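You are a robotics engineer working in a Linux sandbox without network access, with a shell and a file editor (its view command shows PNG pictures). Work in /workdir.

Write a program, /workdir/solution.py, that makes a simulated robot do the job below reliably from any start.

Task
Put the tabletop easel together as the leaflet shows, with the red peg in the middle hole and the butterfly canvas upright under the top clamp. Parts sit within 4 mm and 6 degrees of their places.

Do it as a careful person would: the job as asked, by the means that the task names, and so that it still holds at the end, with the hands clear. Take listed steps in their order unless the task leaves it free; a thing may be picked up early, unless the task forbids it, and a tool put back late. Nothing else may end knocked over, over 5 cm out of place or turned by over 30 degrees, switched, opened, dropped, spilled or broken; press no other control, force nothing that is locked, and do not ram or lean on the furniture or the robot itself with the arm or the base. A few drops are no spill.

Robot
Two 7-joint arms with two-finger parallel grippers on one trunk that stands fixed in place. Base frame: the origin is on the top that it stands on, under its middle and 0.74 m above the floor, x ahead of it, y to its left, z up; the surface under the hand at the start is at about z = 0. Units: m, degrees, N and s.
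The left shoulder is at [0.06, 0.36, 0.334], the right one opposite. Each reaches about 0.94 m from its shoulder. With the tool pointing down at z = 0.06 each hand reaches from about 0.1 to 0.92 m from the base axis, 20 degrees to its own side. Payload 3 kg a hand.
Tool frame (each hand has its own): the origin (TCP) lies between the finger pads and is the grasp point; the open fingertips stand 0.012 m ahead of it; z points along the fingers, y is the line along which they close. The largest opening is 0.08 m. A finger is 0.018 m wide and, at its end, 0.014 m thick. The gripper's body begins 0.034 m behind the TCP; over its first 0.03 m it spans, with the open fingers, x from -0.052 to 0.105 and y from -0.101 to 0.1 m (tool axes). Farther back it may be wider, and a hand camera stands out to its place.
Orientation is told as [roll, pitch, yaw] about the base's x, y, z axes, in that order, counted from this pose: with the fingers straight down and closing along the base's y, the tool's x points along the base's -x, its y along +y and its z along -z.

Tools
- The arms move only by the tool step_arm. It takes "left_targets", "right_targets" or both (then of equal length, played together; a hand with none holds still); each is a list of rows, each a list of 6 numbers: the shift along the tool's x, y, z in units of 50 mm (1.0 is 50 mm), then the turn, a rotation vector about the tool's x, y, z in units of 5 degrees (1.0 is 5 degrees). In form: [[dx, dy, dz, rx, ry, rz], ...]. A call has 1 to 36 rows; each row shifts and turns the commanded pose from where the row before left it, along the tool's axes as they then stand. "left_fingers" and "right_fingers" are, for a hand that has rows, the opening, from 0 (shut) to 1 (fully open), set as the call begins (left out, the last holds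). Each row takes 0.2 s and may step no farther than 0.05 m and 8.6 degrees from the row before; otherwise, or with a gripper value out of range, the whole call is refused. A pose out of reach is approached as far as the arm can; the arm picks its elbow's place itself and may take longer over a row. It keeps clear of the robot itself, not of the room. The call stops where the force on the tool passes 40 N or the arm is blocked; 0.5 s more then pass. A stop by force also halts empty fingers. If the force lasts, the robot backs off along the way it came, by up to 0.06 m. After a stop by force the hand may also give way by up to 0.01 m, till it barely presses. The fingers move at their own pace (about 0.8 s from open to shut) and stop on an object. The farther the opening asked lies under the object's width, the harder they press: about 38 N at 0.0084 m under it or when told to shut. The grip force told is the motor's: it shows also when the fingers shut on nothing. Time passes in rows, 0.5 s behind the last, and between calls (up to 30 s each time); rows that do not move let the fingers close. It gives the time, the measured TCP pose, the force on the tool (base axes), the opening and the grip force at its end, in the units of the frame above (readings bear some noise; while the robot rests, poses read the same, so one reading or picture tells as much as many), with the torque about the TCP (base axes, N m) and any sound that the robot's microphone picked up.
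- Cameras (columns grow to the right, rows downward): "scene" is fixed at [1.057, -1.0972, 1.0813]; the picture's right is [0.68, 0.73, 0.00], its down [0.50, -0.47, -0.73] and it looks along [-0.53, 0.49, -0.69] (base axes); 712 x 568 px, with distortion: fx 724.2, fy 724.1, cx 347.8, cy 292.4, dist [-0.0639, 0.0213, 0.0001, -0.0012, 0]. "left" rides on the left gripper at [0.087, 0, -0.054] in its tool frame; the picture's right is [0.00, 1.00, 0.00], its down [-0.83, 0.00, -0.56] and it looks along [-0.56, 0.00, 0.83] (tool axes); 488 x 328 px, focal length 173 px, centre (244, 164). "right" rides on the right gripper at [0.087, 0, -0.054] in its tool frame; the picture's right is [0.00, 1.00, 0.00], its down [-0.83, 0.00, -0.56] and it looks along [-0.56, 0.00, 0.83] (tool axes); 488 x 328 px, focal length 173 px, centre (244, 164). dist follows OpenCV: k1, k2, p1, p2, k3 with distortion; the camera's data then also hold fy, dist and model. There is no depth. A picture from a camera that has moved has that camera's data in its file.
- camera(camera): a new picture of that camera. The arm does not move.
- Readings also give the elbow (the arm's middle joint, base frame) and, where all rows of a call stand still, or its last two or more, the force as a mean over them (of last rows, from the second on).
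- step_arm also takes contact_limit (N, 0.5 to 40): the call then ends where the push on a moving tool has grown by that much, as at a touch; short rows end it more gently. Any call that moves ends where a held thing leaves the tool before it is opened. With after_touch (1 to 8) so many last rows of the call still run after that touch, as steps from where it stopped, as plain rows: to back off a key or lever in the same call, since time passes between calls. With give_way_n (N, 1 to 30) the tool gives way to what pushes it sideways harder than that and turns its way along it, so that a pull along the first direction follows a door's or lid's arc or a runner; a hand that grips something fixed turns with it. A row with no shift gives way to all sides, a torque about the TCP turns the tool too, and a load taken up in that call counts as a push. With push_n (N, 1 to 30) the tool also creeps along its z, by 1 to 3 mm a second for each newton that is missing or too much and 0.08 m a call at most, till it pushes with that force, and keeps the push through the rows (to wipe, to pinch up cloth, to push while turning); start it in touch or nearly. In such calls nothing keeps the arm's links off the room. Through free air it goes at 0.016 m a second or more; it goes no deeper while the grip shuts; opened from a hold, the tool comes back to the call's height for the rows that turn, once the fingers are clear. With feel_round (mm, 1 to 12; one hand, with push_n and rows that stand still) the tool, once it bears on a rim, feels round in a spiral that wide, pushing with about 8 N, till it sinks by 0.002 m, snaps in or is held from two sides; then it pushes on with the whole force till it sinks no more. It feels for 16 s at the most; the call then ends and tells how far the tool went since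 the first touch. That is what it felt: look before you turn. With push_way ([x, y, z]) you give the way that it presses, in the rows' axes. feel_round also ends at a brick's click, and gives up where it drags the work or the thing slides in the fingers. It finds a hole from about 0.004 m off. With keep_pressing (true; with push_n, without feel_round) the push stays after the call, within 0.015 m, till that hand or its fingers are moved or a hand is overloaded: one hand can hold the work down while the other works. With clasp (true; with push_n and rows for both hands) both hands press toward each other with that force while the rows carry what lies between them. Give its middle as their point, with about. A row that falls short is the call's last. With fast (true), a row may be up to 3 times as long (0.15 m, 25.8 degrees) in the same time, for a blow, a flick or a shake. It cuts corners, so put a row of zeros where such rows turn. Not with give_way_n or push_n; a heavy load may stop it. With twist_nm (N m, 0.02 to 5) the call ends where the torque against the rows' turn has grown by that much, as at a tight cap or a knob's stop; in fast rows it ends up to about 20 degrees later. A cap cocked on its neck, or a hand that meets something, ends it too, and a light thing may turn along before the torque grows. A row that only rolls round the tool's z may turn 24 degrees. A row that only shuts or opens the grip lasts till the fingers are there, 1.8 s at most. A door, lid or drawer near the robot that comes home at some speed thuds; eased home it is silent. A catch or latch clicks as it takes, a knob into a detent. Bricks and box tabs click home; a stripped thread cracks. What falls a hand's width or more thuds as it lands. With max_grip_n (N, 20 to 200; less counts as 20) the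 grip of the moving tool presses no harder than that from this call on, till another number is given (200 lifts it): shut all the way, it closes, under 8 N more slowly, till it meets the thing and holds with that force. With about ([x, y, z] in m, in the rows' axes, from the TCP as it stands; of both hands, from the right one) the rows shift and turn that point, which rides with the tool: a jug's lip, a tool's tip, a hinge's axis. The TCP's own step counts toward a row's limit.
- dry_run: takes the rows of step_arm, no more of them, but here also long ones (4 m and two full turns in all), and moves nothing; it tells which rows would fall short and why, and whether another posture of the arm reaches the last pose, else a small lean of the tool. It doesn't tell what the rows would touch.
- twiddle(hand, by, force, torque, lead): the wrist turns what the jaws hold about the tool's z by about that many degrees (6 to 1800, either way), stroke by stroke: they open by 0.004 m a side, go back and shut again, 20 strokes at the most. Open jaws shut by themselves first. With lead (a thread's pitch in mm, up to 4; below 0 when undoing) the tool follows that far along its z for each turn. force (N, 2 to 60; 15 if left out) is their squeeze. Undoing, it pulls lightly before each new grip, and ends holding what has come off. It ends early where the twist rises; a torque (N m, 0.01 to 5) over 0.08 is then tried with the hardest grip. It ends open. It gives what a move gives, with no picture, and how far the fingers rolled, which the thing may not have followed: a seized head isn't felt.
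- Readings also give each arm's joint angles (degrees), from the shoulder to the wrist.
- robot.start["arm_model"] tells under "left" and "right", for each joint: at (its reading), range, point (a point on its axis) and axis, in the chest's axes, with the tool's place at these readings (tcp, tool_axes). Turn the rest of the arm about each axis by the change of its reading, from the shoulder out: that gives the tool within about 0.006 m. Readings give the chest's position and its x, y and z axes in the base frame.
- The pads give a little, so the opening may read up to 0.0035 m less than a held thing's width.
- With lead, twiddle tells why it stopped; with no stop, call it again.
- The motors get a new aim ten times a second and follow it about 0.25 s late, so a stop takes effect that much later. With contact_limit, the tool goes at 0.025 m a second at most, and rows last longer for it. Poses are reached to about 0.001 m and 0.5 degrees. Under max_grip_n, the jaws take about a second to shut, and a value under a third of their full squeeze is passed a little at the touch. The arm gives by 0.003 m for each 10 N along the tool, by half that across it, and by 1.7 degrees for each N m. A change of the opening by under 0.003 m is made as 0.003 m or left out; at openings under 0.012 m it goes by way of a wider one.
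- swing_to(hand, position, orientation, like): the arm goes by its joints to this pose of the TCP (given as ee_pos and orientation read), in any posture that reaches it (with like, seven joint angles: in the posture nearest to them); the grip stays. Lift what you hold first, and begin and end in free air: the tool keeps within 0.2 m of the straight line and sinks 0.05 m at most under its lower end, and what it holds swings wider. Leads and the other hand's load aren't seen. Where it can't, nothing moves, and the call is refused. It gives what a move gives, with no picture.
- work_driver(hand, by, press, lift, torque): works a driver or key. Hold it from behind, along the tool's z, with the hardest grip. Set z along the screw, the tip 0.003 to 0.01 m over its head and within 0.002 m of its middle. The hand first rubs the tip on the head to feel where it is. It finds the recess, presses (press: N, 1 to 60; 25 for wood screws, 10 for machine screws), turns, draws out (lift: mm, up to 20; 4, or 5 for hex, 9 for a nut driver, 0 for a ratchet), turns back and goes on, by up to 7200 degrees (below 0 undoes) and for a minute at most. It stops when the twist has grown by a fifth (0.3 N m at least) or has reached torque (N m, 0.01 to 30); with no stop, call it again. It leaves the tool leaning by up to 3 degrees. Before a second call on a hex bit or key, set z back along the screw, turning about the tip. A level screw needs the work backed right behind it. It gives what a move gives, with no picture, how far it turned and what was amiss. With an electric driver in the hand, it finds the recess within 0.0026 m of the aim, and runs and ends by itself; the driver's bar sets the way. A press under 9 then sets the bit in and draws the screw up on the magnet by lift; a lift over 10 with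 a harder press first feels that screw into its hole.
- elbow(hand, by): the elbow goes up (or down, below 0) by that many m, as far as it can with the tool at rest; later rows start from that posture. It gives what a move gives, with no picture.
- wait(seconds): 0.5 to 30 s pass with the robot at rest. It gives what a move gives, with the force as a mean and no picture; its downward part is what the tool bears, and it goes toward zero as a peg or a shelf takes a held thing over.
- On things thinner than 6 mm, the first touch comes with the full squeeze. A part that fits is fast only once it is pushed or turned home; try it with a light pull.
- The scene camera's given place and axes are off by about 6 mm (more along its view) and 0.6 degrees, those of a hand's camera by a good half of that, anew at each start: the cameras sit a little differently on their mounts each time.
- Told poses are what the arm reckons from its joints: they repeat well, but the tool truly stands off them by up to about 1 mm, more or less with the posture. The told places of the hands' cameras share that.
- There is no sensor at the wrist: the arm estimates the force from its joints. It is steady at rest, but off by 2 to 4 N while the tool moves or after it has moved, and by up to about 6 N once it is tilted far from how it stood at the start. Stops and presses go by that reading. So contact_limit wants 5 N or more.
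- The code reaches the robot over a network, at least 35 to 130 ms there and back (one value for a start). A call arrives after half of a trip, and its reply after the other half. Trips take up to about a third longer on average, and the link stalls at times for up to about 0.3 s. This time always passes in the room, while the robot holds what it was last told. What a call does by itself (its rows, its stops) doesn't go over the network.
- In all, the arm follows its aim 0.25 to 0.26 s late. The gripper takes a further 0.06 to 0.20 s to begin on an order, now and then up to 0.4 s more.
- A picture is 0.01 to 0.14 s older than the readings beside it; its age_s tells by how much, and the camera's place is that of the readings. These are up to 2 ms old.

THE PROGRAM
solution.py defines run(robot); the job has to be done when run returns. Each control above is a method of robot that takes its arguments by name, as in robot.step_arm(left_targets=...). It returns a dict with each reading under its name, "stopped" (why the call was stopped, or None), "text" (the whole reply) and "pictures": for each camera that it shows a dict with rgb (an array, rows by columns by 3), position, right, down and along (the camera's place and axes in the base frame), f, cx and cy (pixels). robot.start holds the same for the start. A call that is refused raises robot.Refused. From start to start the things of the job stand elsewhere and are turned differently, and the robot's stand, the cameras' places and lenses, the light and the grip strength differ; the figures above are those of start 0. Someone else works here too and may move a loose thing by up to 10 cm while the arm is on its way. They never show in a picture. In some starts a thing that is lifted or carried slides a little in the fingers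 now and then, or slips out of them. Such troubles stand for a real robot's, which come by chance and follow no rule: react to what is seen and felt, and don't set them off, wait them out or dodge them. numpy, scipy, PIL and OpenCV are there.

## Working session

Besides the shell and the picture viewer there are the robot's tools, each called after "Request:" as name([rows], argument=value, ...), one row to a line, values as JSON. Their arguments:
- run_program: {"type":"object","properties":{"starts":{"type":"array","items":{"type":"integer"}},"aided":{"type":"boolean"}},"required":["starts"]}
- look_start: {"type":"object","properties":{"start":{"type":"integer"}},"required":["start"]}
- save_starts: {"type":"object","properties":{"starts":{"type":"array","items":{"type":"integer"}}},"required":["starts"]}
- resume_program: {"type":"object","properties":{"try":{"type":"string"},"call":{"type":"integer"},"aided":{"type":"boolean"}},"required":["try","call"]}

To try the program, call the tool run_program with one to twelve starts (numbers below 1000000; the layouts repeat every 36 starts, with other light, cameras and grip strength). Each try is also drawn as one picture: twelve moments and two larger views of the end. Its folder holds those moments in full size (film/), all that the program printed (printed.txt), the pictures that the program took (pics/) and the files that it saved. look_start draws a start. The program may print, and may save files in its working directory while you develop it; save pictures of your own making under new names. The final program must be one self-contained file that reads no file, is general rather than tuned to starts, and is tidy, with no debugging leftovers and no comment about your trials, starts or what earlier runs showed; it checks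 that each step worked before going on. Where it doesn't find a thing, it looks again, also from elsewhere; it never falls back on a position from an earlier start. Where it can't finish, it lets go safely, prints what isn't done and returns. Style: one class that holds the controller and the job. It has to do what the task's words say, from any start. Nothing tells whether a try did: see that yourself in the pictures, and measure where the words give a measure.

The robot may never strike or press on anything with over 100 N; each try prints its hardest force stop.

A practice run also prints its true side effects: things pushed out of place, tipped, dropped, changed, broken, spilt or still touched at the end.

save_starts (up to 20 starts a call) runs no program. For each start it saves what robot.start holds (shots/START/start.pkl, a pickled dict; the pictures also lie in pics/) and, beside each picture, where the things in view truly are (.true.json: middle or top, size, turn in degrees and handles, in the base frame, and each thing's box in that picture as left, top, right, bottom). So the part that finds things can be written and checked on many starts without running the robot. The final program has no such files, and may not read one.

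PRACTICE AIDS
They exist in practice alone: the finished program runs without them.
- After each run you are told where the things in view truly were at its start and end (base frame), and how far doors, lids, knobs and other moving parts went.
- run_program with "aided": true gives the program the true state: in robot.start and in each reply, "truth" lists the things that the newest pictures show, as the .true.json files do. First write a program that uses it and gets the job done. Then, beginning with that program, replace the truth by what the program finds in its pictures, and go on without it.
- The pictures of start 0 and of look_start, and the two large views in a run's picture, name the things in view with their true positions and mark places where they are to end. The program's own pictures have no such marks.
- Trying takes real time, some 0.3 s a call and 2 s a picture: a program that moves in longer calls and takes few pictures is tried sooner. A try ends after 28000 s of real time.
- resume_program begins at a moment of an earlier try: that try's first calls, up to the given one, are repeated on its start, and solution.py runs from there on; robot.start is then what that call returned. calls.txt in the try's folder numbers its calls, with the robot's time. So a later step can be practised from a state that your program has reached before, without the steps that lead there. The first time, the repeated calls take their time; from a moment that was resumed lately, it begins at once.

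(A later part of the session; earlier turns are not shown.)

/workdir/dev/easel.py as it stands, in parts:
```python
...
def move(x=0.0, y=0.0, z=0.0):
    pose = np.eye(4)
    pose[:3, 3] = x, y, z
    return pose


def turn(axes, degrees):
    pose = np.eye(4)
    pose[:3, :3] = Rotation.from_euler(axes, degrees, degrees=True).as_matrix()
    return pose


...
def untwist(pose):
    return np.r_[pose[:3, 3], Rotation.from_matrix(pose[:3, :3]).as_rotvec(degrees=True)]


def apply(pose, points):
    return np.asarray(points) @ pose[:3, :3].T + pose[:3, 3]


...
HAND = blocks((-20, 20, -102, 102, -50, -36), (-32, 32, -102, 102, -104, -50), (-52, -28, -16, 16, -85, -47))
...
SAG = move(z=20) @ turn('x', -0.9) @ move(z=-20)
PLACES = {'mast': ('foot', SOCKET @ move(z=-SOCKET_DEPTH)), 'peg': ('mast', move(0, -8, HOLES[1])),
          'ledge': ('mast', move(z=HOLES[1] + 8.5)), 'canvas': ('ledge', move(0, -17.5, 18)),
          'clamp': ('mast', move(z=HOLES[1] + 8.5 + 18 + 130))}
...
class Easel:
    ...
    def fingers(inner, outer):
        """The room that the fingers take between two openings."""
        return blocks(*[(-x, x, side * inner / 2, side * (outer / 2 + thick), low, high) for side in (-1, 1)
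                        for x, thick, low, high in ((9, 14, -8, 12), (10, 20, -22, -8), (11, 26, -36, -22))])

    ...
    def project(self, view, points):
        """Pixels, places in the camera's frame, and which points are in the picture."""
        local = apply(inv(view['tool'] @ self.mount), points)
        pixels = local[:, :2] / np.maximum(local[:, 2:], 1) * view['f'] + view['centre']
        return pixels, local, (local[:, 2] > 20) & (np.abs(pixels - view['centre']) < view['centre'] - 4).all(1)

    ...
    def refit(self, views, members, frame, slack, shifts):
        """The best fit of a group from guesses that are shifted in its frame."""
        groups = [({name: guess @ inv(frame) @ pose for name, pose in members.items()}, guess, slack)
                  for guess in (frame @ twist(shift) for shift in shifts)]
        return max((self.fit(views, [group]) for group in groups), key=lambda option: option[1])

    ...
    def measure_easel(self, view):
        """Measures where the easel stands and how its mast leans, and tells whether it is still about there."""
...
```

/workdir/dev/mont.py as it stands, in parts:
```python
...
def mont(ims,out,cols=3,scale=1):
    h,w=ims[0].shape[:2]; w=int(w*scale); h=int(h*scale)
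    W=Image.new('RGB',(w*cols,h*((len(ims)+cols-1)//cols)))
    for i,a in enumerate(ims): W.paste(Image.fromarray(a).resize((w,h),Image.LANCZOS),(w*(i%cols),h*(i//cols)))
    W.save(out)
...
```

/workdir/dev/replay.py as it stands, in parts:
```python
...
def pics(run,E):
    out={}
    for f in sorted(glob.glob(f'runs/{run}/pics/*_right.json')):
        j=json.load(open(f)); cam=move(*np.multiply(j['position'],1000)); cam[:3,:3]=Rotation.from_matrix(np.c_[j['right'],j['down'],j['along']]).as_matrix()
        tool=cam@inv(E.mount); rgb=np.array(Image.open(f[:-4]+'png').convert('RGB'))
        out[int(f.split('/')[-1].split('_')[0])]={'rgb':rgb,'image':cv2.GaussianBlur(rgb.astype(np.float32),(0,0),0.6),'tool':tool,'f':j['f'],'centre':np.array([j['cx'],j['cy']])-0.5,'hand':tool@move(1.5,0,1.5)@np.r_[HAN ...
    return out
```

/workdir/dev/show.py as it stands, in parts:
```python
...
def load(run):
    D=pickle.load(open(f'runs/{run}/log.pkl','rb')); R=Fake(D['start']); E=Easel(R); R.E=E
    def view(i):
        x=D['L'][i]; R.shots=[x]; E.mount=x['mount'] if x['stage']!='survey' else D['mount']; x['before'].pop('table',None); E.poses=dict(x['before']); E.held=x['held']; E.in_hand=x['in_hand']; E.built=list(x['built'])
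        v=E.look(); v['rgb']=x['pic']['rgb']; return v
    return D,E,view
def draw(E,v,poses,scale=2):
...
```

Request:
run_program(starts=[324,325,326,327,328,329,330,331,332,333,334,335], aided=false)

```text
start 324: the program ran to its end; ended at 446 s after 199 calls; force stops 0; side effects: none; picture: runs/071_start324/film.png
truly, at the start (base frame, m): easel foot middle [0.303, -0.641, 0.035], turned 130.0 degrees; easel mast middle [0.311, -0.22, 0.021], turned 173.0 degrees; ledge peg middle [0.395, -0.109, 0.015], turned 83.0 degrees; canvas ledge middle [0.404, -0.333, 0.019], turned -171.0 degrees; butterfly canvas middle [0.254, -0.152, 0.071], turned 83.0 degrees; top clamp middle [0.446, -0.175, 0.013], turned -111.0 degrees; easel parts board middle [0.326, -0.221, 0.01], turned 83.0 degrees
truly, at the end (base frame, m): easel foot middle [0.369, -0.692, 0.035], turned -171.0 degrees; easel mast middle [0.377, -0.743, 0.169], turned -171.0 degrees; ledge peg middle [0.374, -0.723, 0.114], turned -166.0 degrees; canvas ledge middle [0.374, -0.726, 0.135], turned -171.0 degrees; butterfly canvas middle [0.376, -0.734, 0.205], turned -171.0 degrees; top clamp middle [0.38, -0.758, 0.272], turned -171.0 degrees; easel leaflet middle [0.06, -0.697, 0.133], turned 90.0 degrees; easel parts board middle [0.326, -0.221, 0.01], turned 83.0 degrees
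Setback: the clamp slipped out of the fingers.
The easel is put together.

start 325: the program ran to its end; ended at 301 s after 145 calls; force stops 0; side effects: none; picture: runs/071_start325/film.png
truly, at the start (base frame, m): easel foot middle [0.288, -0.539, 0.035], turned -78.0 degrees; easel mast middle [0.289, -0.164, 0.021], turned 178.0 degrees; ledge peg middle [0.363, -0.047, 0.015], turned 88.0 degrees; canvas ledge middle [0.389, -0.307, 0.019], turned 168.0 degrees; butterfly canvas middle [0.227, -0.101, 0.071], turned 88.0 degrees; top clamp middle [0.368, -0.115, 0.02], turned 88.0 degrees; easel parts board middle [0.304, -0.164, 0.01], turned 88.0 degrees
truly, at the end (base frame, m): easel foot middle [0.346, -0.692, 0.035], turned -170.0 degrees; easel mast middle [0.356, -0.742, 0.169], turned -170.0 degrees; ledge peg middle [0.351, -0.72, 0.115], turned -161.0 degrees; canvas ledge middle [0.389, -0.307, 0.019], turned 168.0 degrees; butterfly canvas middle [0.227, -0.101, 0.071], turned 88.0 degrees; top clamp middle [0.368, -0.115, 0.02], turned 88.0 degrees
Setback: the peg did not stay in its place.
Stopped: the peg is not to be found.
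Not seen to be in place: peg, ledge, canvas, clamp.

start 326: the program ran to its end; ended at 714 s after 317 calls; force stops 0; side effects: none; picture: runs/071_start326/film.png
truly, at the start (base frame, m): easel foot middle [0.358, -0.556, 0.035], turned 71.0 degrees; easel mast middle [0.324, -0.215, 0.021], turned 178.0 degrees; ledge peg middle [0.396, -0.097, 0.015], turned 88.0 degrees; canvas ledge middle [0.401, -0.297, 0.019], turned 88.0 degrees; butterfly canvas middle [0.261, -0.153, 0.071], turned 88.0 degrees; top clamp middle [0.432, -0.161, 0.019], turned 105.0 degrees; easel parts board middle [0.339, -0.215, 0.01], turned 88.0 degrees
truly, at the end (base frame, m): easel foot middle [0.382, -0.688, 0.035], turned -169.0 degrees; easel mast middle [0.392, -0.739, 0.169], turned -169.0 degrees; ledge peg middle [0.388, -0.719, 0.114], turned -163.0 degrees; canvas ledge middle [0.389, -0.723, 0.135], turned -169.0 degrees; butterfly canvas middle [0.39, -0.731, 0.205], turned -169.0 degrees; top clamp middle [0.395, -0.753, 0.272], turned -168.0 degrees; easel leaflet middle [0.119, -0.713, 0.133], turned 90.0 degrees; easel parts board middle [0.339, -0.215, 0.01], turned 88.0 degrees
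Setback: the foot slipped out of the fingers.
Setback: the foot slipped out of the fingers.
Setback: the ledge slipped out of the fingers.
Setback: the canvas slipped out of the fingers.
The easel is put together.

start 327: the program ran to its end; ended at 567 s after 202 calls; force stops 0; side effects: none; picture: runs/071_start327/film.png
truly, at the start (base frame, m): easel foot middle [0.322, -0.592, 0.035], turned -76.0 degrees; easel mast middle [0.264, -0.178, 0.021], turned 174.0 degrees; ledge peg middle [0.345, -0.065, 0.015], turned 84.0 degrees; canvas ledge middle [0.353, -0.278, 0.019], turned -69.0 degrees; butterfly canvas middle [0.205, -0.111, 0.071], turned 84.0 degrees; top clamp middle [0.391, -0.143, 0.016], turned 139.0 degrees; easel parts board middle [0.279, -0.179, 0.01], turned 84.0 degrees
truly, at the end (base frame, m): easel foot middle [0.319, -0.691, 0.035], turned -169.0 degrees; easel mast middle [0.33, -0.742, 0.169], turned -169.0 degrees; ledge peg middle [0.326, -0.722, 0.114], turned -164.0 degrees; canvas ledge middle [0.326, -0.726, 0.135], turned -169.0 degrees; butterfly canvas middle [0.312, -0.735, 0.21], turned -158.0 degrees; top clamp middle [0.391, -0.143, 0.016], turned 139.0 degrees; easel leaflet middle [0.008, -0.69, 0.133], turned 85.0 degrees
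Setback: the fingers did not close on the canvas.
Stopped: the canvas is not to be found.
Not seen to be in place: canvas, clamp.

start 328: the program ran to its end; ended at 444 s after 183 calls; force stops 0; side effects: none; picture: runs/071_start328/film.png
truly, at the start (base frame, m): easel foot middle [0.279, -0.574, 0.035], turned 27.0 degrees; easel mast middle [0.292, -0.161, 0.021], turned -177.0 degrees; ledge peg middle [0.355, -0.038, 0.015], turned 93.0 degrees; canvas ledge middle [0.415, -0.31, 0.019], turned -49.0 degrees; butterfly canvas middle [0.224, -0.104, 0.071], turned 93.0 degrees; top clamp middle [0.41, -0.132, 0.017], turned 42.0 degrees; easel parts board middle [0.307, -0.16, 0.01], turned 93.0 degrees
truly, at the end (base frame, m): easel foot middle [0.349, -0.692, 0.035], turned -169.0 degrees; easel mast middle [0.359, -0.742, 0.169], turned -169.0 degrees; ledge peg middle [0.355, -0.723, 0.114], turned -164.0 degrees; canvas ledge middle [0.355, -0.726, 0.135], turned -169.0 degrees; butterfly canvas middle [0.357, -0.734, 0.205], turned -169.0 degrees; top clamp middle [0.362, -0.757, 0.272], turned -169.0 degrees
The easel is put together.

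start 329: the program ran to its end; ended at 594 s after 271 calls; force stops 0; side effects: none; picture: runs/071_start329/film.png
truly, at the start (base frame, m): easel foot middle [0.241, -0.554, 0.035], turned -130.0 degrees; easel mast middle [0.238, -0.21, 0.021], turned -177.0 degrees; ledge peg middle [0.301, -0.087, 0.015], turned 93.0 degrees; canvas ledge middle [0.326, -0.309, 0.019], turned -74.0 degrees; butterfly canvas middle [0.17, -0.153, 0.071], turned 93.0 degrees; top clamp middle [0.358, -0.158, 0.015], turned -149.0 degrees; easel parts board middle [0.253, -0.209, 0.01], turned 93.0 degrees
truly, at the end (base frame, m): easel foot middle [0.297, -0.699, 0.035], turned -170.0 degrees; easel mast middle [0.306, -0.749, 0.169], turned -170.0 degrees; ledge peg middle [0.303, -0.729, 0.114], turned -165.0 degrees; canvas ledge middle [0.303, -0.733, 0.135], turned -170.0 degrees; butterfly canvas middle [0.305, -0.739, 0.206], turned -170.0 degrees; top clamp middle [0.309, -0.762, 0.273], turned -170.0 degrees
Setback: the mast slipped out of the fingers.
Setback: the peg did not go into its place.
Setback: the ledge slipped out of the fingers.
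Setback: the clamp slipped out of the fingers.
The easel is put together.

start 330: the program ran to its end; ended at 454 s after 197 calls; force stops 0; side effects: none; picture: runs/071_start330/film.png
truly, at the start (base frame, m): easel foot middle [0.333, -0.565, 0.035], turned -136.0 degrees; easel mast middle [0.309, -0.209, 0.021], turned 175.0 degrees; ledge peg middle [0.388, -0.095, 0.015], turned 85.0 degrees; canvas ledge middle [0.409, -0.312, 0.019], turned 145.0 degrees; butterfly canvas middle [0.249, -0.144, 0.071], turned 85.0 degrees; top clamp middle [0.408, -0.2, 0.019], turned 86.0 degrees; easel parts board middle [0.324, -0.21, 0.01], turned 85.0 degrees
truly, at the end (base frame, m): easel foot middle [0.364, -0.691, 0.035], turned -170.0 degrees; easel mast middle [0.373, -0.742, 0.169], turned -170.0 degrees; ledge peg middle [0.369, -0.722, 0.114], turned -164.0 degrees; canvas ledge middle [0.37, -0.726, 0.135], turned -170.0 degrees; butterfly canvas middle [0.372, -0.733, 0.205], turned -170.0 degrees; top clamp middle [0.376, -0.757, 0.272], turned -170.0 degrees; easel leaflet middle [0.037, -0.677, 0.133], turned 90.0 degrees
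Setback: the foot is not where it was.
The easel is put together.

start 331: the program ran to its end; ended at 411 s after 174 calls; force stops 0; side effects: none; picture: runs/071_start331/film.png
truly, at the start (base frame, m): easel foot middle [0.274, -0.624, 0.035], turned -105.0 degrees; easel mast middle [0.338, -0.248, 0.021], turned 178.0 degrees; ledge peg middle [0.412, -0.131, 0.015], turned 88.0 degrees; canvas ledge middle [0.443, -0.314, 0.019], turned -159.0 degrees; butterfly canvas middle [0.276, -0.186, 0.071], turned 88.0 degrees; top clamp middle [0.436, -0.208, 0.019], turned 69.0 degrees; easel parts board middle [0.353, -0.249, 0.01], turned 88.0 degrees
truly, at the end (base frame, m): easel foot middle [0.396, -0.691, 0.035], turned -170.0 degrees; easel mast middle [0.405, -0.742, 0.169], turned -170.0 degrees; ledge peg middle [0.401, -0.722, 0.114], turned -164.0 degrees; canvas ledge middle [0.402, -0.726, 0.135], turned -170.0 degrees; butterfly canvas middle [0.402, -0.733, 0.205], turned -170.0 degrees; top clamp middle [0.407, -0.756, 0.272], turned -170.0 degrees; easel parts board middle [0.353, -0.249, 0.01], turned 88.0 degrees
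The easel is put together.

start 332: the program ran to its end; ended at 587 s after 232 calls; force stops 0; side effects: none; picture: runs/071_start332/film.png
truly, at the start (base frame, m): easel foot middle [0.282, -0.556, 0.035], turned 135.0 degrees; easel mast middle [0.225, -0.236, 0.021], turned -177.0 degrees; ledge peg middle [0.287, -0.113, 0.015], turned 93.0 degrees; canvas ledge middle [0.308, -0.312, 0.019], turned 93.0 degrees; butterfly canvas middle [0.156, -0.18, 0.071], turned 93.0 degrees; top clamp middle [0.298, -0.18, 0.02], turned 93.0 degrees
truly, at the end (base frame, m): easel foot middle [0.284, -0.697, 0.035], turned -169.0 degrees; easel mast middle [0.293, -0.748, 0.169], turned -169.0 degrees; ledge peg middle [0.289, -0.728, 0.114], turned -164.0 degrees; canvas ledge middle [0.29, -0.732, 0.135], turned -169.0 degrees; butterfly canvas middle [0.292, -0.739, 0.205], turned -170.0 degrees; top clamp middle [0.296, -0.763, 0.272], turned -170.0 degrees; easel parts board middle [0.24, -0.236, 0.01], turned 93.0 degrees
Setback: the peg did not go into its place.
Setback: the peg did not go into its place.
The easel is put together.

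start 333: the program ran to its end; ended at 434 s after 182 calls; force stops 0; side effects: none; picture: runs/071_start333/film.png
truly, at the start (base frame, m): easel foot middle [0.305, -0.605, 0.035], turned -154.0 degrees; easel mast middle [0.297, -0.212, 0.021], turned -174.0 degrees; ledge peg middle [0.353, -0.085, 0.015], turned 96.0 degrees; canvas ledge middle [0.384, -0.283, 0.019], turned 96.0 degrees; butterfly canvas middle [0.226, -0.159, 0.071], turned 96.0 degrees; top clamp middle [0.367, -0.152, 0.02], turned 96.0 degrees; easel parts board middle [0.312, -0.21, 0.01], turned 96.0 degrees
truly, at the end (base frame, m): easel foot middle [0.352, -0.689, 0.035], turned -170.0 degrees; easel mast middle [0.361, -0.74, 0.169], turned -170.0 degrees; ledge peg middle [0.357, -0.72, 0.114], turned -165.0 degrees; canvas ledge middle [0.358, -0.724, 0.135], turned -170.0 degrees; butterfly canvas middle [0.359, -0.731, 0.205], turned -170.0 degrees; top clamp middle [0.364, -0.755, 0.272], turned -170.0 degrees; easel leaflet middle [0.036, -0.706, 0.133], turned 91.0 degrees
The easel is put together.

start 334: the program ran to its end; ended at 426 s after 174 calls; force stops 0; side effects: none; picture: runs/071_start334/film.png
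truly, at the start (base frame, m): easel foot middle [0.319, -0.555, 0.035], turned 70.0 degrees; easel mast middle [0.315, -0.207, 0.021], turned -177.0 degrees; ledge peg middle [0.378, -0.083, 0.015], turned 93.0 degrees; canvas ledge middle [0.399, -0.282, 0.019], turned 93.0 degrees; butterfly canvas middle [0.247, -0.15, 0.071], turned 93.0 degrees; top clamp middle [0.422, -0.144, 0.018], turned -162.0 degrees; easel parts board middle [0.33, -0.206, 0.01], turned 93.0 degrees
truly, at the end (base frame, m): easel foot middle [0.372, -0.691, 0.035], turned -170.0 degrees; easel mast middle [0.381, -0.742, 0.169], turned -170.0 degrees; ledge peg middle [0.378, -0.722, 0.114], turned -165.0 degrees; canvas ledge middle [0.378, -0.726, 0.135], turned -170.0 degrees; butterfly canvas middle [0.379, -0.733, 0.205], turned -169.0 degrees; top clamp middle [0.384, -0.756, 0.272], turned -170.0 degrees
The easel is put together.

start 335: the program ran to its end; ended at 485 s after 209 calls; force stops 0; side effects: none; picture: runs/071_start335/film.png
truly, at the start (base frame, m): easel foot middle [0.313, -0.553, 0.035], turned 65.0 degrees; easel mast middle [0.277, -0.169, 0.021], turned 174.0 degrees; ledge peg middle [0.358, -0.057, 0.015], turned 84.0 degrees; canvas ledge middle [0.384, -0.243, 0.019], turned -42.0 degrees; butterfly canvas middle [0.219, -0.102, 0.071], turned 84.0 degrees; top clamp middle [0.358, -0.126, 0.02], turned 84.0 degrees; easel parts board middle [0.292, -0.171, 0.01], turned 84.0 degrees
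truly, at the end (base frame, m): easel foot middle [0.333, -0.693, 0.035], turned -170.0 degrees; easel mast middle [0.343, -0.744, 0.169], turned -170.0 degrees; ledge peg middle [0.339, -0.725, 0.114], turned -165.0 degrees; canvas ledge middle [0.339, -0.728, 0.135], turned -170.0 degrees; butterfly canvas middle [0.341, -0.735, 0.205], turned -170.0 degrees; top clamp middle [0.346, -0.758, 0.272], turned -170.0 degrees
Setback: the clamp slipped out of the fingers.
The easel is put together.
```

View /workdir/runs/071_start325/film.png

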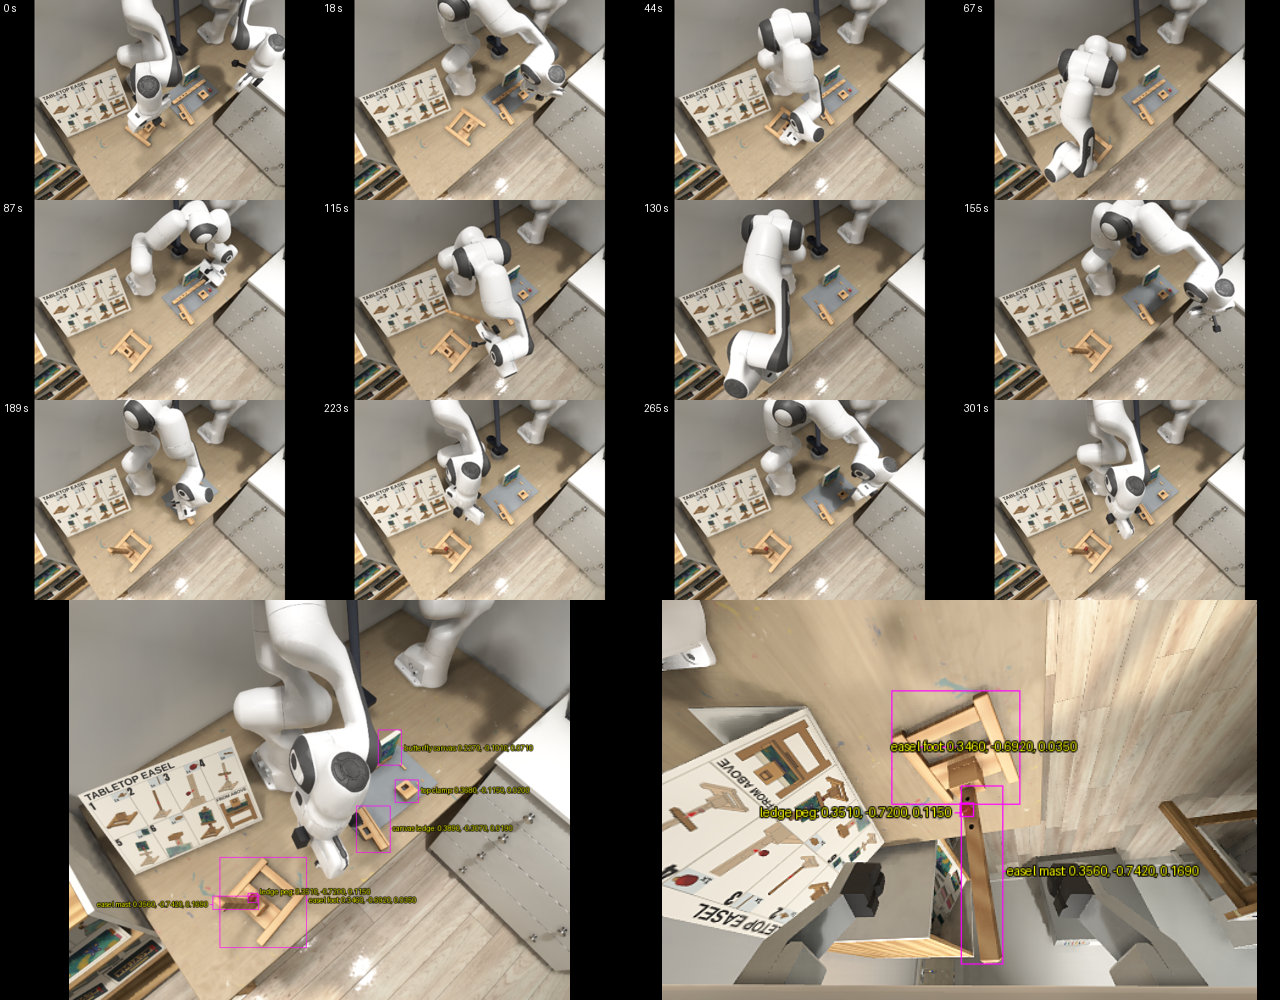

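```bash
cd /workdir && cat dev/show.py dev/replay.py dev/mk.sh; ls runs/071_start325 runs/071_start325/pics | head -80; sed -n 95,130p runs/071_start325/calls.txt | cut -c1-220
```

```text
from off import *
from mont import mont
def load(run):
    D=pickle.load(open(f'runs/{run}/log.pkl','rb')); R=Fake(D['start']); E=Easel(R); R.E=E
    def view(i):
        x=D['L'][i]; R.shots=[x]; E.mount=x['mount'] if x['stage']!='survey' else D['mount']; x['before'].pop('table',None); E.poses=dict(x['before']); E.held=x['held']; E.in_hand=x['in_hand']; E.built=list(x['built'])
        v=E.look(); v['rgb']=x['pic']['rgb']; return v
    return D,E,view
def draw(E,v,poses,scale=2):
    im=cv2.resize(v['rgb'],None,fx=scale,fy=scale,interpolation=cv2.INTER_CUBIC)
    if not poses: return im
    boxes=np.concatenate([T@SHAPES[n] for n,T in poses.items()])
    for n,T in poses.items():
        e=E.visible(v,n,T,boxes)
        if len(e):
            for u,w in np.round((E.project(v,apply(T,e[:,0]))[0]+.5)*scale-.5).astype(int): im[w:w+1+(scale>2),u:u+2]=(0,0,255)
    return im
if __name__=='__main__':
    D,E,view=load(sys.argv[1]); ims=[]; sc=float(sys.argv[4]); crop=eval(sys.argv[5]) if len(sys.argv)>5 else None
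    for i in eval(sys.argv[2]):
        v=view(i); x=D['L'][i]; P={**x['before'],**({x['held']:x['tool']@x['in_hand']} if x['held'] else {}),**x.get('after',{})}; P.pop('leaflet',None)
        im=draw(E,v,P,sc)
        if crop: im=im[int(crop[2]*sc):int(crop[3]*sc),int(crop[0]*sc):int(crop[1]*sc)]
        im=np.ascontiguousarray(im); cv2.putText(im,f"{i} {x['stage']}",(4,16),0,.55,(255,0,0),2); ims.append(im)
    mont(ims,'v/m.png',int(sys.argv[3]),1)
from show import *
import json,glob
from PIL import Image
def pics(run,E):
    out={}
    for f in sorted(glob.glob(f'runs/{run}/pics/*_right.json')):
        j=json.load(open(f)); cam=move(*np.multiply(j['position'],1000)); cam[:3,:3]=Rotation.from_matrix(np.c_[j['right'],j['down'],j['along']]).as_matrix()
        tool=cam@inv(E.mount); rgb=np.array(Image.open(f[:-4]+'png').convert('RGB'))
        out[int(f.split('/')[-1].split('_')[0])]={'rgb':rgb,'image':cv2.GaussianBlur(rgb.astype(np.float32),(0,0),0.6),'tool':tool,'f':j['f'],'centre':np.array([j['cx'],j['cy']])-0.5,'hand':tool@move(1.5,0,1.5)@np.r_[HAND,E.fingers(78,84)]}
    return out
#!/bin/bash
# usage: [DROPS='{...}' SALT=n] mk.sh [run call]
cd /workdir; cat dev/core.py dev/job.py > dev/easel.py
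cat dev/easel.py dev/log.py > solution.py
if [ -n "$1" ]; then echo "RESUME = ('$1', $2)" >> solution.py; else echo "RESUME = None" >> solution.py; fi
if [ -n "$DROPS" ]; then echo "DROPS, SALT = $DROPS, ${SALT:-0}" >> solution.py; fi
if [ -n "$JAM" ]; then echo "JAM = $JAM" >> solution.py; fi
python3 -m py_compile solution.py && python3 -m pyflakes dev/easel.py 2>/dev/null; true
runs/071_start325:
calls.txt
film
film.png
pics
printed.txt
solution.py

runs/071_start325/pics:
000_left.json
000_left.png
000_right.json
000_right.png
000_scene.json
000_scene.png
005_right.json
005_right.png
008_right.json
008_right.png
012_right.json
012_right.png
014_right.json
014_right.png
016_right.json
016_right.png
019_right.json
019_right.png
024_right.json
024_right.png
027_right.json
027_right.png
029_right.json
029_right.png
044_right.json
044_right.png
052_right.json
052_right.png
054_right.json
054_right.png
056_right.json
056_right.png
070_right.json
070_right.png
082_right.json
082_right.png
090_right.json
090_right.png
092_right.json
092_right.png
094_right.json
094_right.png
108_right.json
108_right.png
110_right.json
110_right.png
114_right.json
114_right.png
116_right.json
116_right.png
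119_right.json
119_right.png
122_right.json
122_right.png
124_right.json
124_right.png
130_right.json
130_right.png
133_right.json
133_right.png
135_right.json
135_right.png
138_right.json
138_right.png
140_right.json
140_right.png
142_right.json
142_right.png
145_right.json
145_right.png
149_right.json
95 219.4 s swing_to
96 220.8 s swing_to
97 220.8 s camera
98 222.4 s swing_to
99 222.4 s camera
100 223.5 s step_arm
101 224.2 s step_arm
102 225.4 s step_arm
103 226.9 s swing_to
104 227.0 s camera
105 229.1 s swing_to
106 231.2 s swing_to
107 231.3 s camera
108 234.7 s swing_to
109 234.8 s camera
110 237.0 s swing_to
111 237.1 s camera
112 239.2 s swing_to
113 239.3 s camera
114 243.8 s swing_to
115 243.9 s camera
116 245.4 s swing_to
117 246.9 s swing_to
118 247.0 s camera
119 248.5 s swing_to
120 250.0 s swing_to
121 250.1 s camera
122 255.4 s swing_to
123 257.5 s swing_to
124 259.6 s swing_to
125 259.7 s camera
126 262.8 s swing_to
127 264.9 s swing_to
128 266.6 s swing_to
129 268.0 s swing_to
130 268.1 s camera
```

```bash
cd /workdir && cat dev/log.py; dev/mk.sh; grep -n "probe" dev/job.py dev/core.py | cut -c1-170
```

```text
import pickle, time, traceback, sys, copy
np.set_printoptions(suppress=True, linewidth=200, precision=1)
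DROPS, SALT, JAM = {}, 0, {}
STATE = ('poses', 'built', 'held', 'in_hand', 'held_width', 'mount', 'aim', 'pickup', 'misses', 'fumbles', 'easel_lost', 'target', 'butterfly_seen')
class Proxy:
    def __init__(s, robot, start): s._r, s.start, s.n, s.last = robot, start, 0, start
    def __getattr__(s, k):
        f = getattr(s._r, k)
        if k == 'Refused': return f
        def g(**a):
            s.n += 1; s.last = f(**a); return s.last
        return g
class Logged(Easel):
    def __init__(s, robot):
        s.L = []; s.notes = []; s.snaps = {}; s.reply = robot.start; s.stage = 'start'; s.t0 = time.process_time()
        super().__init__(robot)
    def note(s, *a):
        s.notes.append(f'[{s.robot.n} {s.stage}] ' + ' '.join(map(str, a)))
    def read(s, reply):
        old = s.reply; super().read(reply)
        if old is reply: return
        if reply.get('stopped'): s.note('STOP', reply['stopped'][:110].replace('stopped in ', '').replace('(right hand)', ''), reply[s.hand + '_wrist_force'], 'w', round(s.opening, 1), reply['right_finger_force'], 'at', s.tool[:3, 3].round(), 't', reply['clock'])
        t = reply.get('text', '')
        for line in t.split('\n'):
            if 'sound' in line.lower() or 'heard' in line.lower(): s.note('SOUND', line)
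    def look(s):
        v = super().look(); got = s.robot.last
        v['id'] = len(s.L)
        s.L.append(dict(pic=got['pictures']['right'], truth=got.get('truth'), stage=s.stage, tool=s.tool, opening=s.opening, mount=s.mount, before=dict(s.poses), held=s.held, in_hand=s.in_hand, built=list(s.built), call=s.robot.n,
                        read={k: x for k, x in s.reply.items() if k not in ('pictures', 'arm_model', 'truth')}))
        return v
    def fit(s, views, groups, *a, **k):
        poses, sup = super().fit(views, groups, *a, **k)
        if s.stage != 'survey' and not s.stage.startswith('search') and not s.stage.startswith('measure_load') and not s.quiet:
            s.L[views[-1]['id']].setdefault('after', {}).update(poses)
            s.note('fit v', [v['id'] for v in views], f'{sup:.2f}', *['+'.join(g[0]) + f' {untwist(inv(g[1]) @ poses[n] @ inv(g[0][n]) @ g[1])}' for g in groups for n in list(g[0])[:1]])
        return poses, sup
    quiet = False
    def refit(s, views, members, frame, *a, **k):
        s.quiet = True; poses, sup = super().refit(views, members, frame, *a, **k); s.quiet = False; n = list(members)[0]
        if not s.stage.startswith('measure_load'):
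            s.L[views[-1]['id']].setdefault('after', {}).update(poses)
            s.note('refit v', [v['id'] for v in views], f'{sup:.2f}', '+'.join(members), untwist(inv(frame) @ poses[n] @ inv(members[n]) @ frame))
        return poses, sup
    drop_at = None; dice = None
    def close_on(s, name, *a):
        super().close_on(name, *a); s.drop_at = None
        if s.dice is None: s.dice = np.random.default_rng([SALT, int(s.robot.start['pictures']['right']['rgb'].sum())]); s.dropped = set()
        if s.stage.startswith('take') and name not in s.dropped and s.dice.random() < DROPS.get(name, 0):
            s.drop_at = int(s.dice.integers(1, 5) if s.dice.random() < 0.4 else s.dice.integers(7, 75)); s.note('DROP planned', s.drop_at)
        s.dropped.add(name)
    def follow(s, poses, **o):
        if s.held and s.drop_at is not None and not o:
            k = s.drop_at
            if len(poses) > k:
                s.drop_at = None; poses = list(poses)
                if k: super().follow(poses[:k])
                s.note('DROP', s.held, apply(s.tool @ s.in_hand, MIDDLES[s.held]).round())
                super().follow(poses[k:k + 2], right_fingers=(s.opening + 6) / 80)
                return super().follow(poses[k + 2:] or poses[-1:], right_fingers=0)
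            s.drop_at -= len(poses)
        return super().follow(poses, **o)
    def measure_easel(s, view):
        if s.held in JAM:
            middle = move(*apply(s.in_hand, (0, 0, 9))); s.in_hand = middle @ turn('y', JAM.pop(s.held)) @ inv(middle) @ s.in_hand; s.note('JAM')
        return super().measure_easel(view)
    def slide(s, goal, *a, **k):
        r = super().slide(goal, *a, **k)
        s.note('slide', 'err', untwist(inv(s.aim) @ s.tool), 'F', s.reply[s.hand + '_wrist_force'], 'w', round(s.opening, 1), 'q', s.joints.round().astype(int), 'STOPPED' if r else '')
        return r
    def swing(s, pose, posture):
        r = super().swing(pose, posture)
        if not r: s.note('REFUSED', s.joints.round(), np.round(posture))
        elif np.abs(s.joints - posture).max() > 15: s.note('swing off', np.round(posture), s.joints.round())
        return r
    def route(s, a, b, obs):
        t = time.process_time(); r = super().route(a, b, obs)
        if len(r) > 2: s.note('route', s.held, np.round(s.rate(r, obs), 2).tolist(), s.forward(r)[0][:, :3, 3].round().astype(int).tolist(), round(time.process_time() - t, 1))
        return r
    def probe(s, text):
        s.note('PROBE', text)
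        if text == 'entry': s.look()
    def plan_grasp(s, name, *a):
        t = time.process_time(); r = super().plan_grasp(name, *a); s.note('grip', a[1].__name__, *([untwist(r[0]).round(), untwist(r[1])[3:].round(), r[2], r[3], r[4].round()] if r else []), round(time.process_time() - t)); return r
    def rel(s):
        return {n: untwist(inv(s.poses[h] @ P) @ s.poses[n]) for n, (h, P) in PLACES.items() if n in s.built and n in s.poses and h in s.poses}
def _wrap(m):
    def f(s, *a, **k):
        old, s.stage = s.stage, m + (' ' + a[0] if a and isinstance(a[0], str) else '')
        if m in ('pick_up', 'put', 'find', 'inspect', 'stand_foot'):
            s.snaps[s.robot.n] = copy.deepcopy({k: getattr(s, k) for k in STATE if hasattr(s, k)}); s.note('BEGIN')
        if m == 'measure_load': s.drop_at = None
        try: return getattr(Easel, m)(s, *a, **k)
        except (RuntimeError, LookupError) as e:
            if not hasattr(e, 'seen'):
                e.seen = 1; s.note('TROUBLE', e)
                if isinstance(e, (IndexError, KeyError)): print('BUG', traceback.format_exc()[-700:])
            raise
        finally:
            if m == 'measure_load' and s.held: s.L[-1].setdefault('after', {})[s.held] = s.poses[s.held]
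            if m == 'survey': s.note('mount', untwist(s.mount).round(2))
            s.stage = old
    if hasattr(Easel, m): setattr(Logged, m, f)
for _m in ('survey', 'find', 'search', 'take', 'put', 'measure_load', 'release', 'inspect', 'stand_foot', 'put_back', 'pick_up', 'park', 'stand_up', 'drag', 'see_butterfly'): _wrap(_m)
def run(robot):
    import builtins; out = builtins.print; said = []
    def quiet(*a):
        if said.count(a) < 2 and len(said) < 14 or not str(a[0]).startswith('Setback'): out(*a)
        said.append(a)
    globals()['print'] = quiet
    if RESUME:
        D = pickle.load(open(f'/workdir/runs/{RESUME[0]}/log.pkl', 'rb'))
        E = Logged(Proxy(robot, D['start'])); E.robot.n = RESUME[1]
        E.read(robot.start); E.use('right'); E.__dict__.update(D['snaps'][RESUME[1]]); E.prepare = lambda: None; E.butterfly_seen = D['snaps'][RESUME[1]].get('butterfly_seen', True); E.poses.pop('table', None)
        if E.held: E.put_back = lambda: E.__dict__.pop('put_back')
    else:
        E = Logged(Proxy(robot, robot.start))
    try: E.run()
    except Exception: print(traceback.format_exc()[-600:])
    finally:
        pickle.dump(dict(L=E.L, poses=E.poses, mount=E.mount, snaps=E.snaps, start=E.robot.start), open('log.pkl', 'wb'))
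        open('notes.txt', 'w').write('\n'.join(E.notes) + '\n')
        print('built', len(E.built), 'cpu', round(time.process_time() - E.t0))
dev/job.py:55:            self.probe(f'load {support:.2f} {better:.2f}')
dev/job.py:58:        self.probe(f'slid {untwist(inv(self.tool) @ poses[name] @ inv(self.in_hand))} {support:.2f}')
dev/job.py:96:        self.probe(f'misplacement {name} {error:.2f} {support:.2f}')
dev/job.py:193:            self.probe(f'clasp {gap - span:.1f} {self.reply["left_wrist_force"]} {self.reply["right_wrist_force"]}')
dev/job.py:279:                self.probe(f'lower {height} {self.held_point(goal)} {stopped}')
dev/job.py:299:        self.probe(f'depth {depth:.1f}')
dev/job.py:320:            self.probe(f'tip {tip} {support:.2f}')
dev/job.py:412:                self.probe('entry')
dev/job.py:432:    def probe(self, text):
dev/core.py:418:            self.probe(f'advance {np.abs(self.joints - end).max():.0f}')
dev/core.py:695:        self.probe(f'found {support:.2f}')
dev/core.py:728:        self.probe(f'survey {support:.2f}')
```

Request:
run_program(starts=[325,327], aided=true)

```text
start 325: the program ran to its end; ended at 419 s after 176 calls; force stops 0; side effects: none; picture: runs/072_start325/film.png
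truly, at the start (base frame, m): easel foot middle [0.288, -0.539, 0.035], turned -78.0 degrees; easel mast middle [0.289, -0.164, 0.021], turned 178.0 degrees; ledge peg middle [0.363, -0.047, 0.015], turned 88.0 degrees; canvas ledge middle [0.389, -0.307, 0.019], turned 168.0 degrees; butterfly canvas middle [0.227, -0.101, 0.071], turned 88.0 degrees; top clamp middle [0.368, -0.115, 0.02], turned 88.0 degrees; easel parts board middle [0.304, -0.164, 0.01], turned 88.0 degrees
truly, at the end (base frame, m): easel foot middle [0.345, -0.691, 0.035], turned -170.0 degrees; easel mast middle [0.354, -0.742, 0.169], turned -170.0 degrees; ledge peg middle [0.35, -0.722, 0.114], turned -165.0 degrees; canvas ledge middle [0.351, -0.726, 0.135], turned -170.0 degrees; butterfly canvas middle [0.352, -0.733, 0.205], turned -170.0 degrees; top clamp middle [0.357, -0.756, 0.272], turned -170.0 degrees
The easel is put together.
built 6 cpu 90

start 327: the program ran to its end; ended at 509 s after 225 calls; force stops 0; side effects: none; picture: runs/072_start327/film.png
truly, at the start (base frame, m): easel foot middle [0.322, -0.592, 0.035], turned -76.0 degrees; easel mast middle [0.264, -0.178, 0.021], turned 174.0 degrees; ledge peg middle [0.345, -0.065, 0.015], turned 84.0 degrees; canvas ledge middle [0.353, -0.278, 0.019], turned -69.0 degrees; butterfly canvas middle [0.205, -0.111, 0.071], turned 84.0 degrees; top clamp middle [0.391, -0.143, 0.016], turned 139.0 degrees; easel parts board middle [0.279, -0.179, 0.01], turned 84.0 degrees
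truly, at the end (base frame, m): easel foot middle [0.321, -0.689, 0.035], turned -170.0 degrees; easel mast middle [0.33, -0.74, 0.169], turned -170.0 degrees; ledge peg middle [0.326, -0.72, 0.114], turned -165.0 degrees; canvas ledge middle [0.326, -0.724, 0.135], turned -170.0 degrees; butterfly canvas middle [0.328, -0.731, 0.205], turned -170.0 degrees; top clamp middle [0.332, -0.755, 0.272], turned -170.0 degrees; easel leaflet middle [0.008, -0.69, 0.133], turned 85.0 degrees
Setback: the foot is not where it was.
Setback: the ledge slipped out of the fingers.
The easel is put together.
built 6 cpu 120
```

```bash
cd /workdir && cat dev/mont.py dev/off.py; cat > dev/pm.py <<'P'
import sys,glob,cv2,numpy as np
from PIL import Image
from mont import mont
run=sys.argv[1]; fs=sorted(glob.glob(f'runs/{run}/pics/*_right.png')); sc=float(sys.argv[4]); ims=[]
crop=eval(sys.argv[5]) if len(sys.argv)>5 else None
for i in eval(sys.argv[2]):
    im=np.array(Image.open(fs[i]).convert('RGB'))
    if crop: im=im[crop[2]:crop[3],crop[0]:crop[1]]
    im=np.ascontiguousarray(cv2.resize(im,None,fx=sc,fy=sc,interpolation=cv2.INTER_CUBIC)); cv2.putText(im,f"{i} {fs[i].split('/')[-1][:3]}",(4,16),0,.55,(255,0,0),2); ims.append(im)
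mont(ims,'v/m.png',int(sys.argv[3]),1)
P
ls runs/071_start325/pics/*_right.png | wc -l; OMP_NUM_THREADS=1 python3 dev/pm.py 071_start325 "range(19,27)" 3 1.2; sed -n 76,100p runs/071_start325/calls.txt | tr '\n' ';'
```

```text
import sys,pickle,numpy as np
from PIL import Image
def mont(ims,out,cols=3,scale=1):
    h,w=ims[0].shape[:2]; w=int(w*scale); h=int(h*scale)
    W=Image.new('RGB',(w*cols,h*((len(ims)+cols-1)//cols)))
    for i,a in enumerate(ims): W.paste(Image.fromarray(a).resize((w,h),Image.LANCZOS),(w*(i%cols),h*(i//cols)))
    W.save(out)
if __name__=='__main__':
    S=pickle.load(open(sys.argv[1],'rb'))
    idx=eval(sys.argv[2]); mont([S[i]['pic']['rgb'] for i in idx],'v/m.png',int(sys.argv[3]),float(sys.argv[4]))
import sys,pickle,time,json; sys.path.insert(0,'/workdir/dev')
import easel
from easel import *
np.set_printoptions(suppress=True,linewidth=200,precision=1)
NAMES = {'foot': 'easel foot', 'mast': 'easel mast', 'peg': 'ledge peg', 'ledge': 'canvas ledge', 'canvas': 'butterfly canvas', 'clamp': 'top clamp', 'board': 'easel parts board', 'leaflet': 'easel leaflet'}
MID = {'foot': (0, 0, 35), 'mast': (0, 0, 145), 'peg': (0, 1, 0), 'ledge': (0, -8.5, 12.5), 'canvas': (0, 0, 65), 'clamp': (0, -8.5, 5.5), 'board': (0, 0, 10), 'leaflet': (0, 0, 133)}
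def err(name, pose, truth):
    t = [x for x in truth if x['name'] == NAMES[name]]
    if not t: return np.full(4, np.nan)
    yaw = np.degrees(np.arctan2(pose[1, 0], pose[0, 0]))
    return np.r_[apply(pose, np.array(MID[name])) - np.multiply(t[0]['centre'], 1000), (yaw - t[0]['yaw'] + 180) % 360 - 180]
class Fake:
    def __init__(s,start,shots=()): s.start=start; s.shots=list(shots)
    def camera(s,camera):
        x=s.shots.pop(0); s.E.read(x['read']); return dict(pictures={'right':x['pic']})
def surveyed(path):
    D=pickle.load(open(path,'rb')); R=Fake(D['start'],D['shots']); E=Easel(R); R.E=E
    E.travel=lambda *a,**k:None
    look=E.look
    E.survey(); del E.travel
    return E,sum([x['truth'] or [] for x in D['shots']],[])
if __name__=='__main__':
    out={}
    for s in range(36,48):
        t=time.time(); E,truth=surveyed(f'runs/007_start{s}/survey.pkl')
        print(s,round(time.time()-t,1),*[f'{n[:3]}{err(n,T,truth).round()}' for n,T in E.poses.items()])
        out[s]=E.poses
    pickle.dump(out,open('dev/poses.pkl','wb'))
39
76 164.9 s step_arm;77 179.1 s step_arm;78 184.2 s step_arm;79 189.4 s step_arm;80 194.0 s step_arm;81 198.5 s step_arm;82 199.8 s swing_to;83 205.2 s step_arm;84 205.2 s camera;85 207.7 s step_arm;86 207.7 s camera;87 209.5 s step_arm;88 211.9 s step_arm;89 211.9 s camera;90 214.7 s step_arm;91 214.8 s camera;92 215.9 s step_arm;93 217.8 s step_arm;94 217.9 s camera;95 219.4 s swing_to;96 220.8 s swing_to;97 220.8 s camera;98 222.4 s swing_to;99 222.4 s camera;100 223.5 s step_arm;
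```

View /workdir/v/m.png

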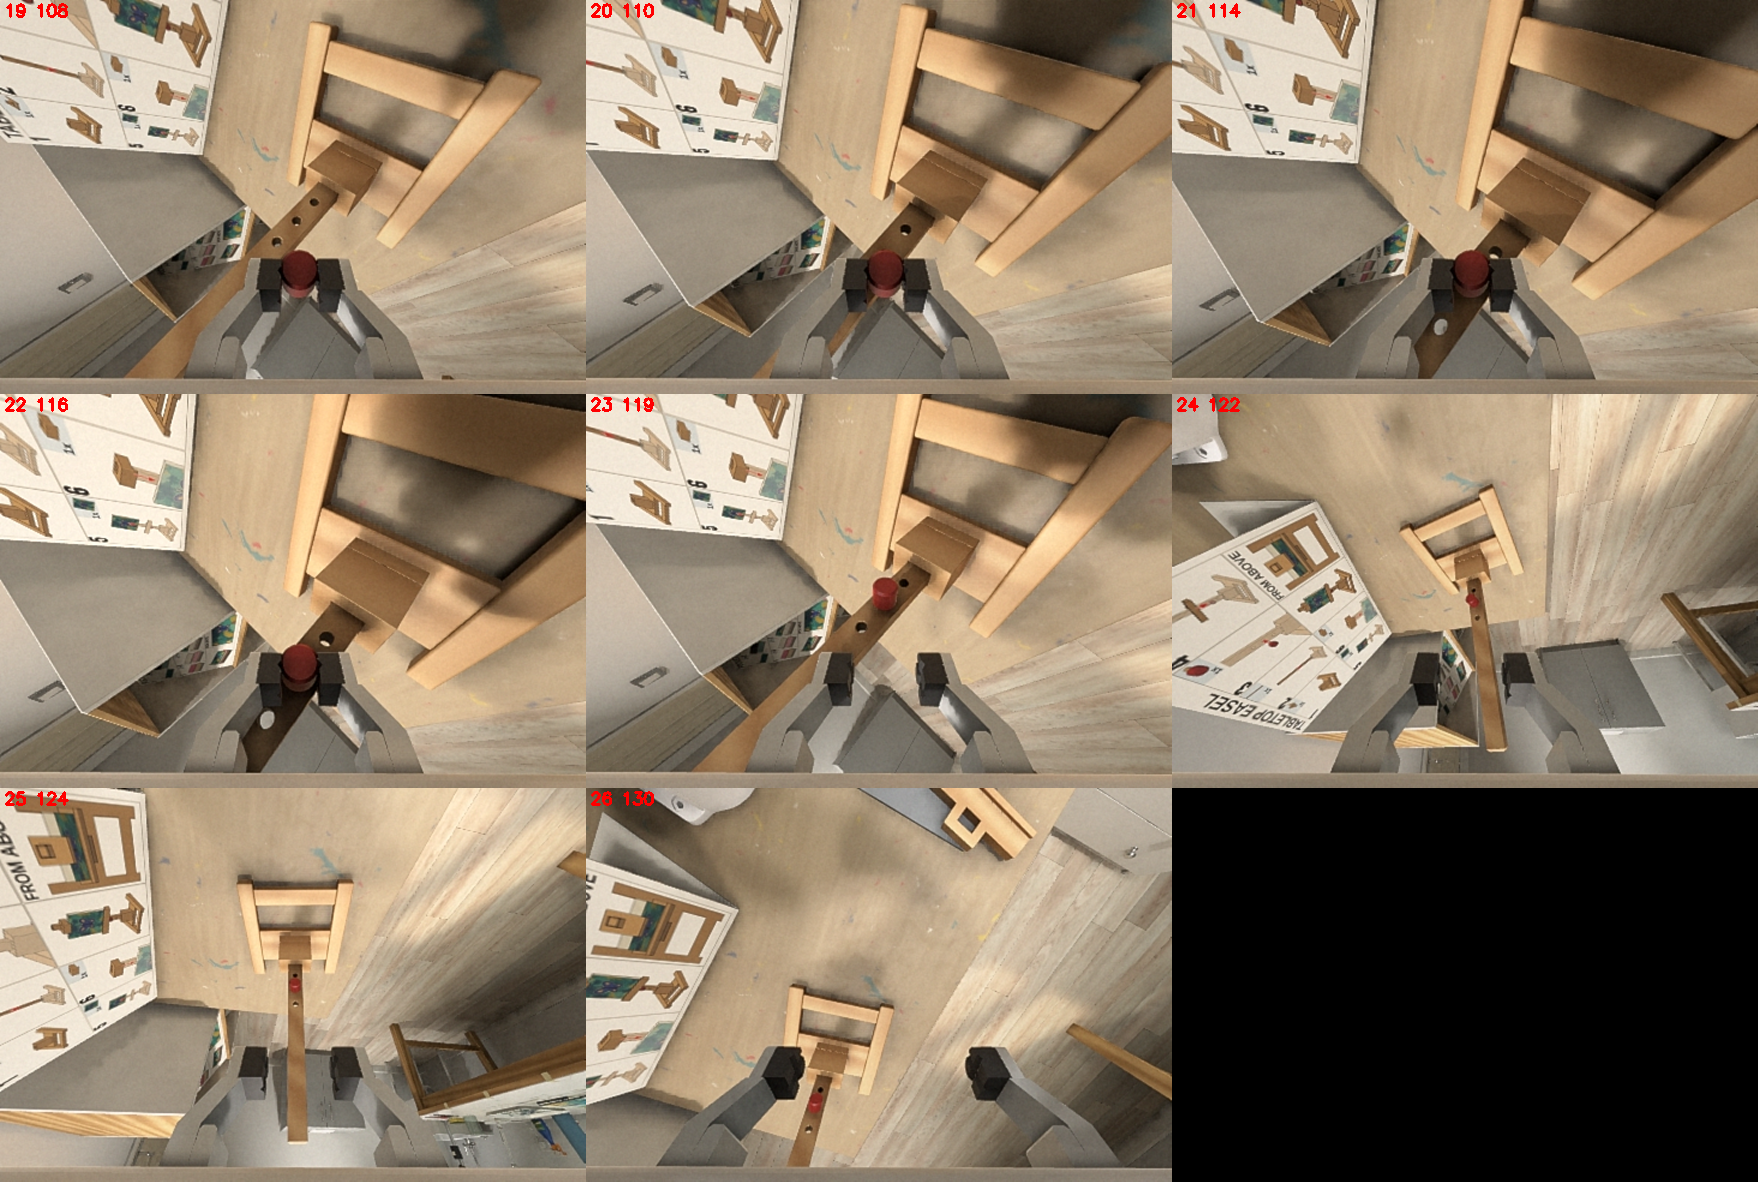

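```bash
cd /workdir && cat > dev/t325.py <<'P'
from replay import *
D,E,view=load('072_start325'); P=pics('071_start325',E); E.mount=D['mount']
E.built=['foot','mast']
foot=move(346,-692)@turn('z',-170)
ims=[]
for k in (108,119,122,124):
    v=P[k]; v['hand']=v['tool']@move(1.5,0,1.5)@np.r_[HAND,E.fingers(29,35)]
    if k==108: E.poses={'foot':foot,'mast':foot@PLACES['mast'][1]@SAG}
    ok=E.measure_easel(v); 
    goal=E.poses['mast']@PLACES['peg'][1]
    print(k,ok,untwist(inv(foot)@E.poses['foot']),untwist(inv(E.poses['foot']@PLACES['mast'][1]@SAG)@E.poses['mast']))
    if k==108: continue
    E.poses['peg']=goal
    poses,s=E.refit([v],{'peg':goal},goal,(0.5,3,0.5,1,0.1,1),[(0,)*6]); print('  ',round(s,2),untwist(inv(goal)@poses['peg']))
    p2,s=E.refit([v],{'peg':goal},goal,(0.5,3,0.5,3,0.1,3),[(0,y,0,0,0,0) for y in (0,-4,-8)]); print('  ',round(s,2),untwist(inv(goal)@p2['peg']))
    u=E.project(v,apply(goal,[(0,0,0)]))[0][0].astype(int)
    for pp in (poses,p2):
        im=draw(E,v,{**E.poses,**pp},8); ims.append(np.ascontiguousarray(im[(u[1]-30)*8:(u[1]+30)*8,(u[0]-30)*8:(u[0]+30)*8]))
mont(ims[::2]+ims[1::2],'v/m.png',3,1)
P
OMP_NUM_THREADS=1 python3 dev/t325.py; grep -h "misplacement peg" runs/07[02]_*/notes.txt runs/06[0-9]_*/notes.txt | awk '{print $(NF-1), $NF}' | sort -k2 -n | head -30 | tr '\n' ';'
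```

```text
108 True [-0.1 -2.8 -0.8 -0.  -0.   0.3] [-0.1 -0.1  0.  -0.4  0.2  0.5]
119 True [-0.2 -0.5 -0.3 -0.1 -0.1  0.5] [-0.  -0.   0.  -0.   0.  -0.3]
   0.65 [ 0.  -3.9 -0.2 -0.1  0.   0.2]
   0.67 [-0.2 -4.8  0.  -1.3  0.  -0.5]
122 True [-0.7 -0.1 -0.2 -0.  -0.   0.4] [ 0.   0.1 -0.   0.2 -0.1  0.2]
   0.75 [-0.  -5.1 -0.3  0.3 -0.  -0.2]
   0.77 [ 0.  -5.7 -0.1  1.  -0.  -1.5]
124 True [-1.2  0.1 -0.1  0.  -0.   0.5] [ 0.   0.1  0.   0.4 -0.1  0.2]
   0.36 [ 0.1 -4.5 -0.2  0.1  0.   0.1]
   0.37 [ 0.2 -5.5 -0.1 -0.2 -0.   1. ]
0.00 0.00;0.01 0.09;0.08 0.43;0.07 0.50;0.18 0.56;0.05 0.57;0.07 0.60;0.19 0.60;0.23 0.60;0.28 0.60;0.09 0.61;0.12 0.61;0.15 0.61;0.18 0.61;0.03 0.62;0.05 0.62;0.15 0.63;0.02 0.64;0.02 0.64;0.07 0.64;0.32 0.64;0.10 0.65;0.11 0.65;0.13 0.65;0.36 0.65;0.41 0.65;0.57 0.65;0.08 0.66;0.28 0.66;0.30 0.66;
```

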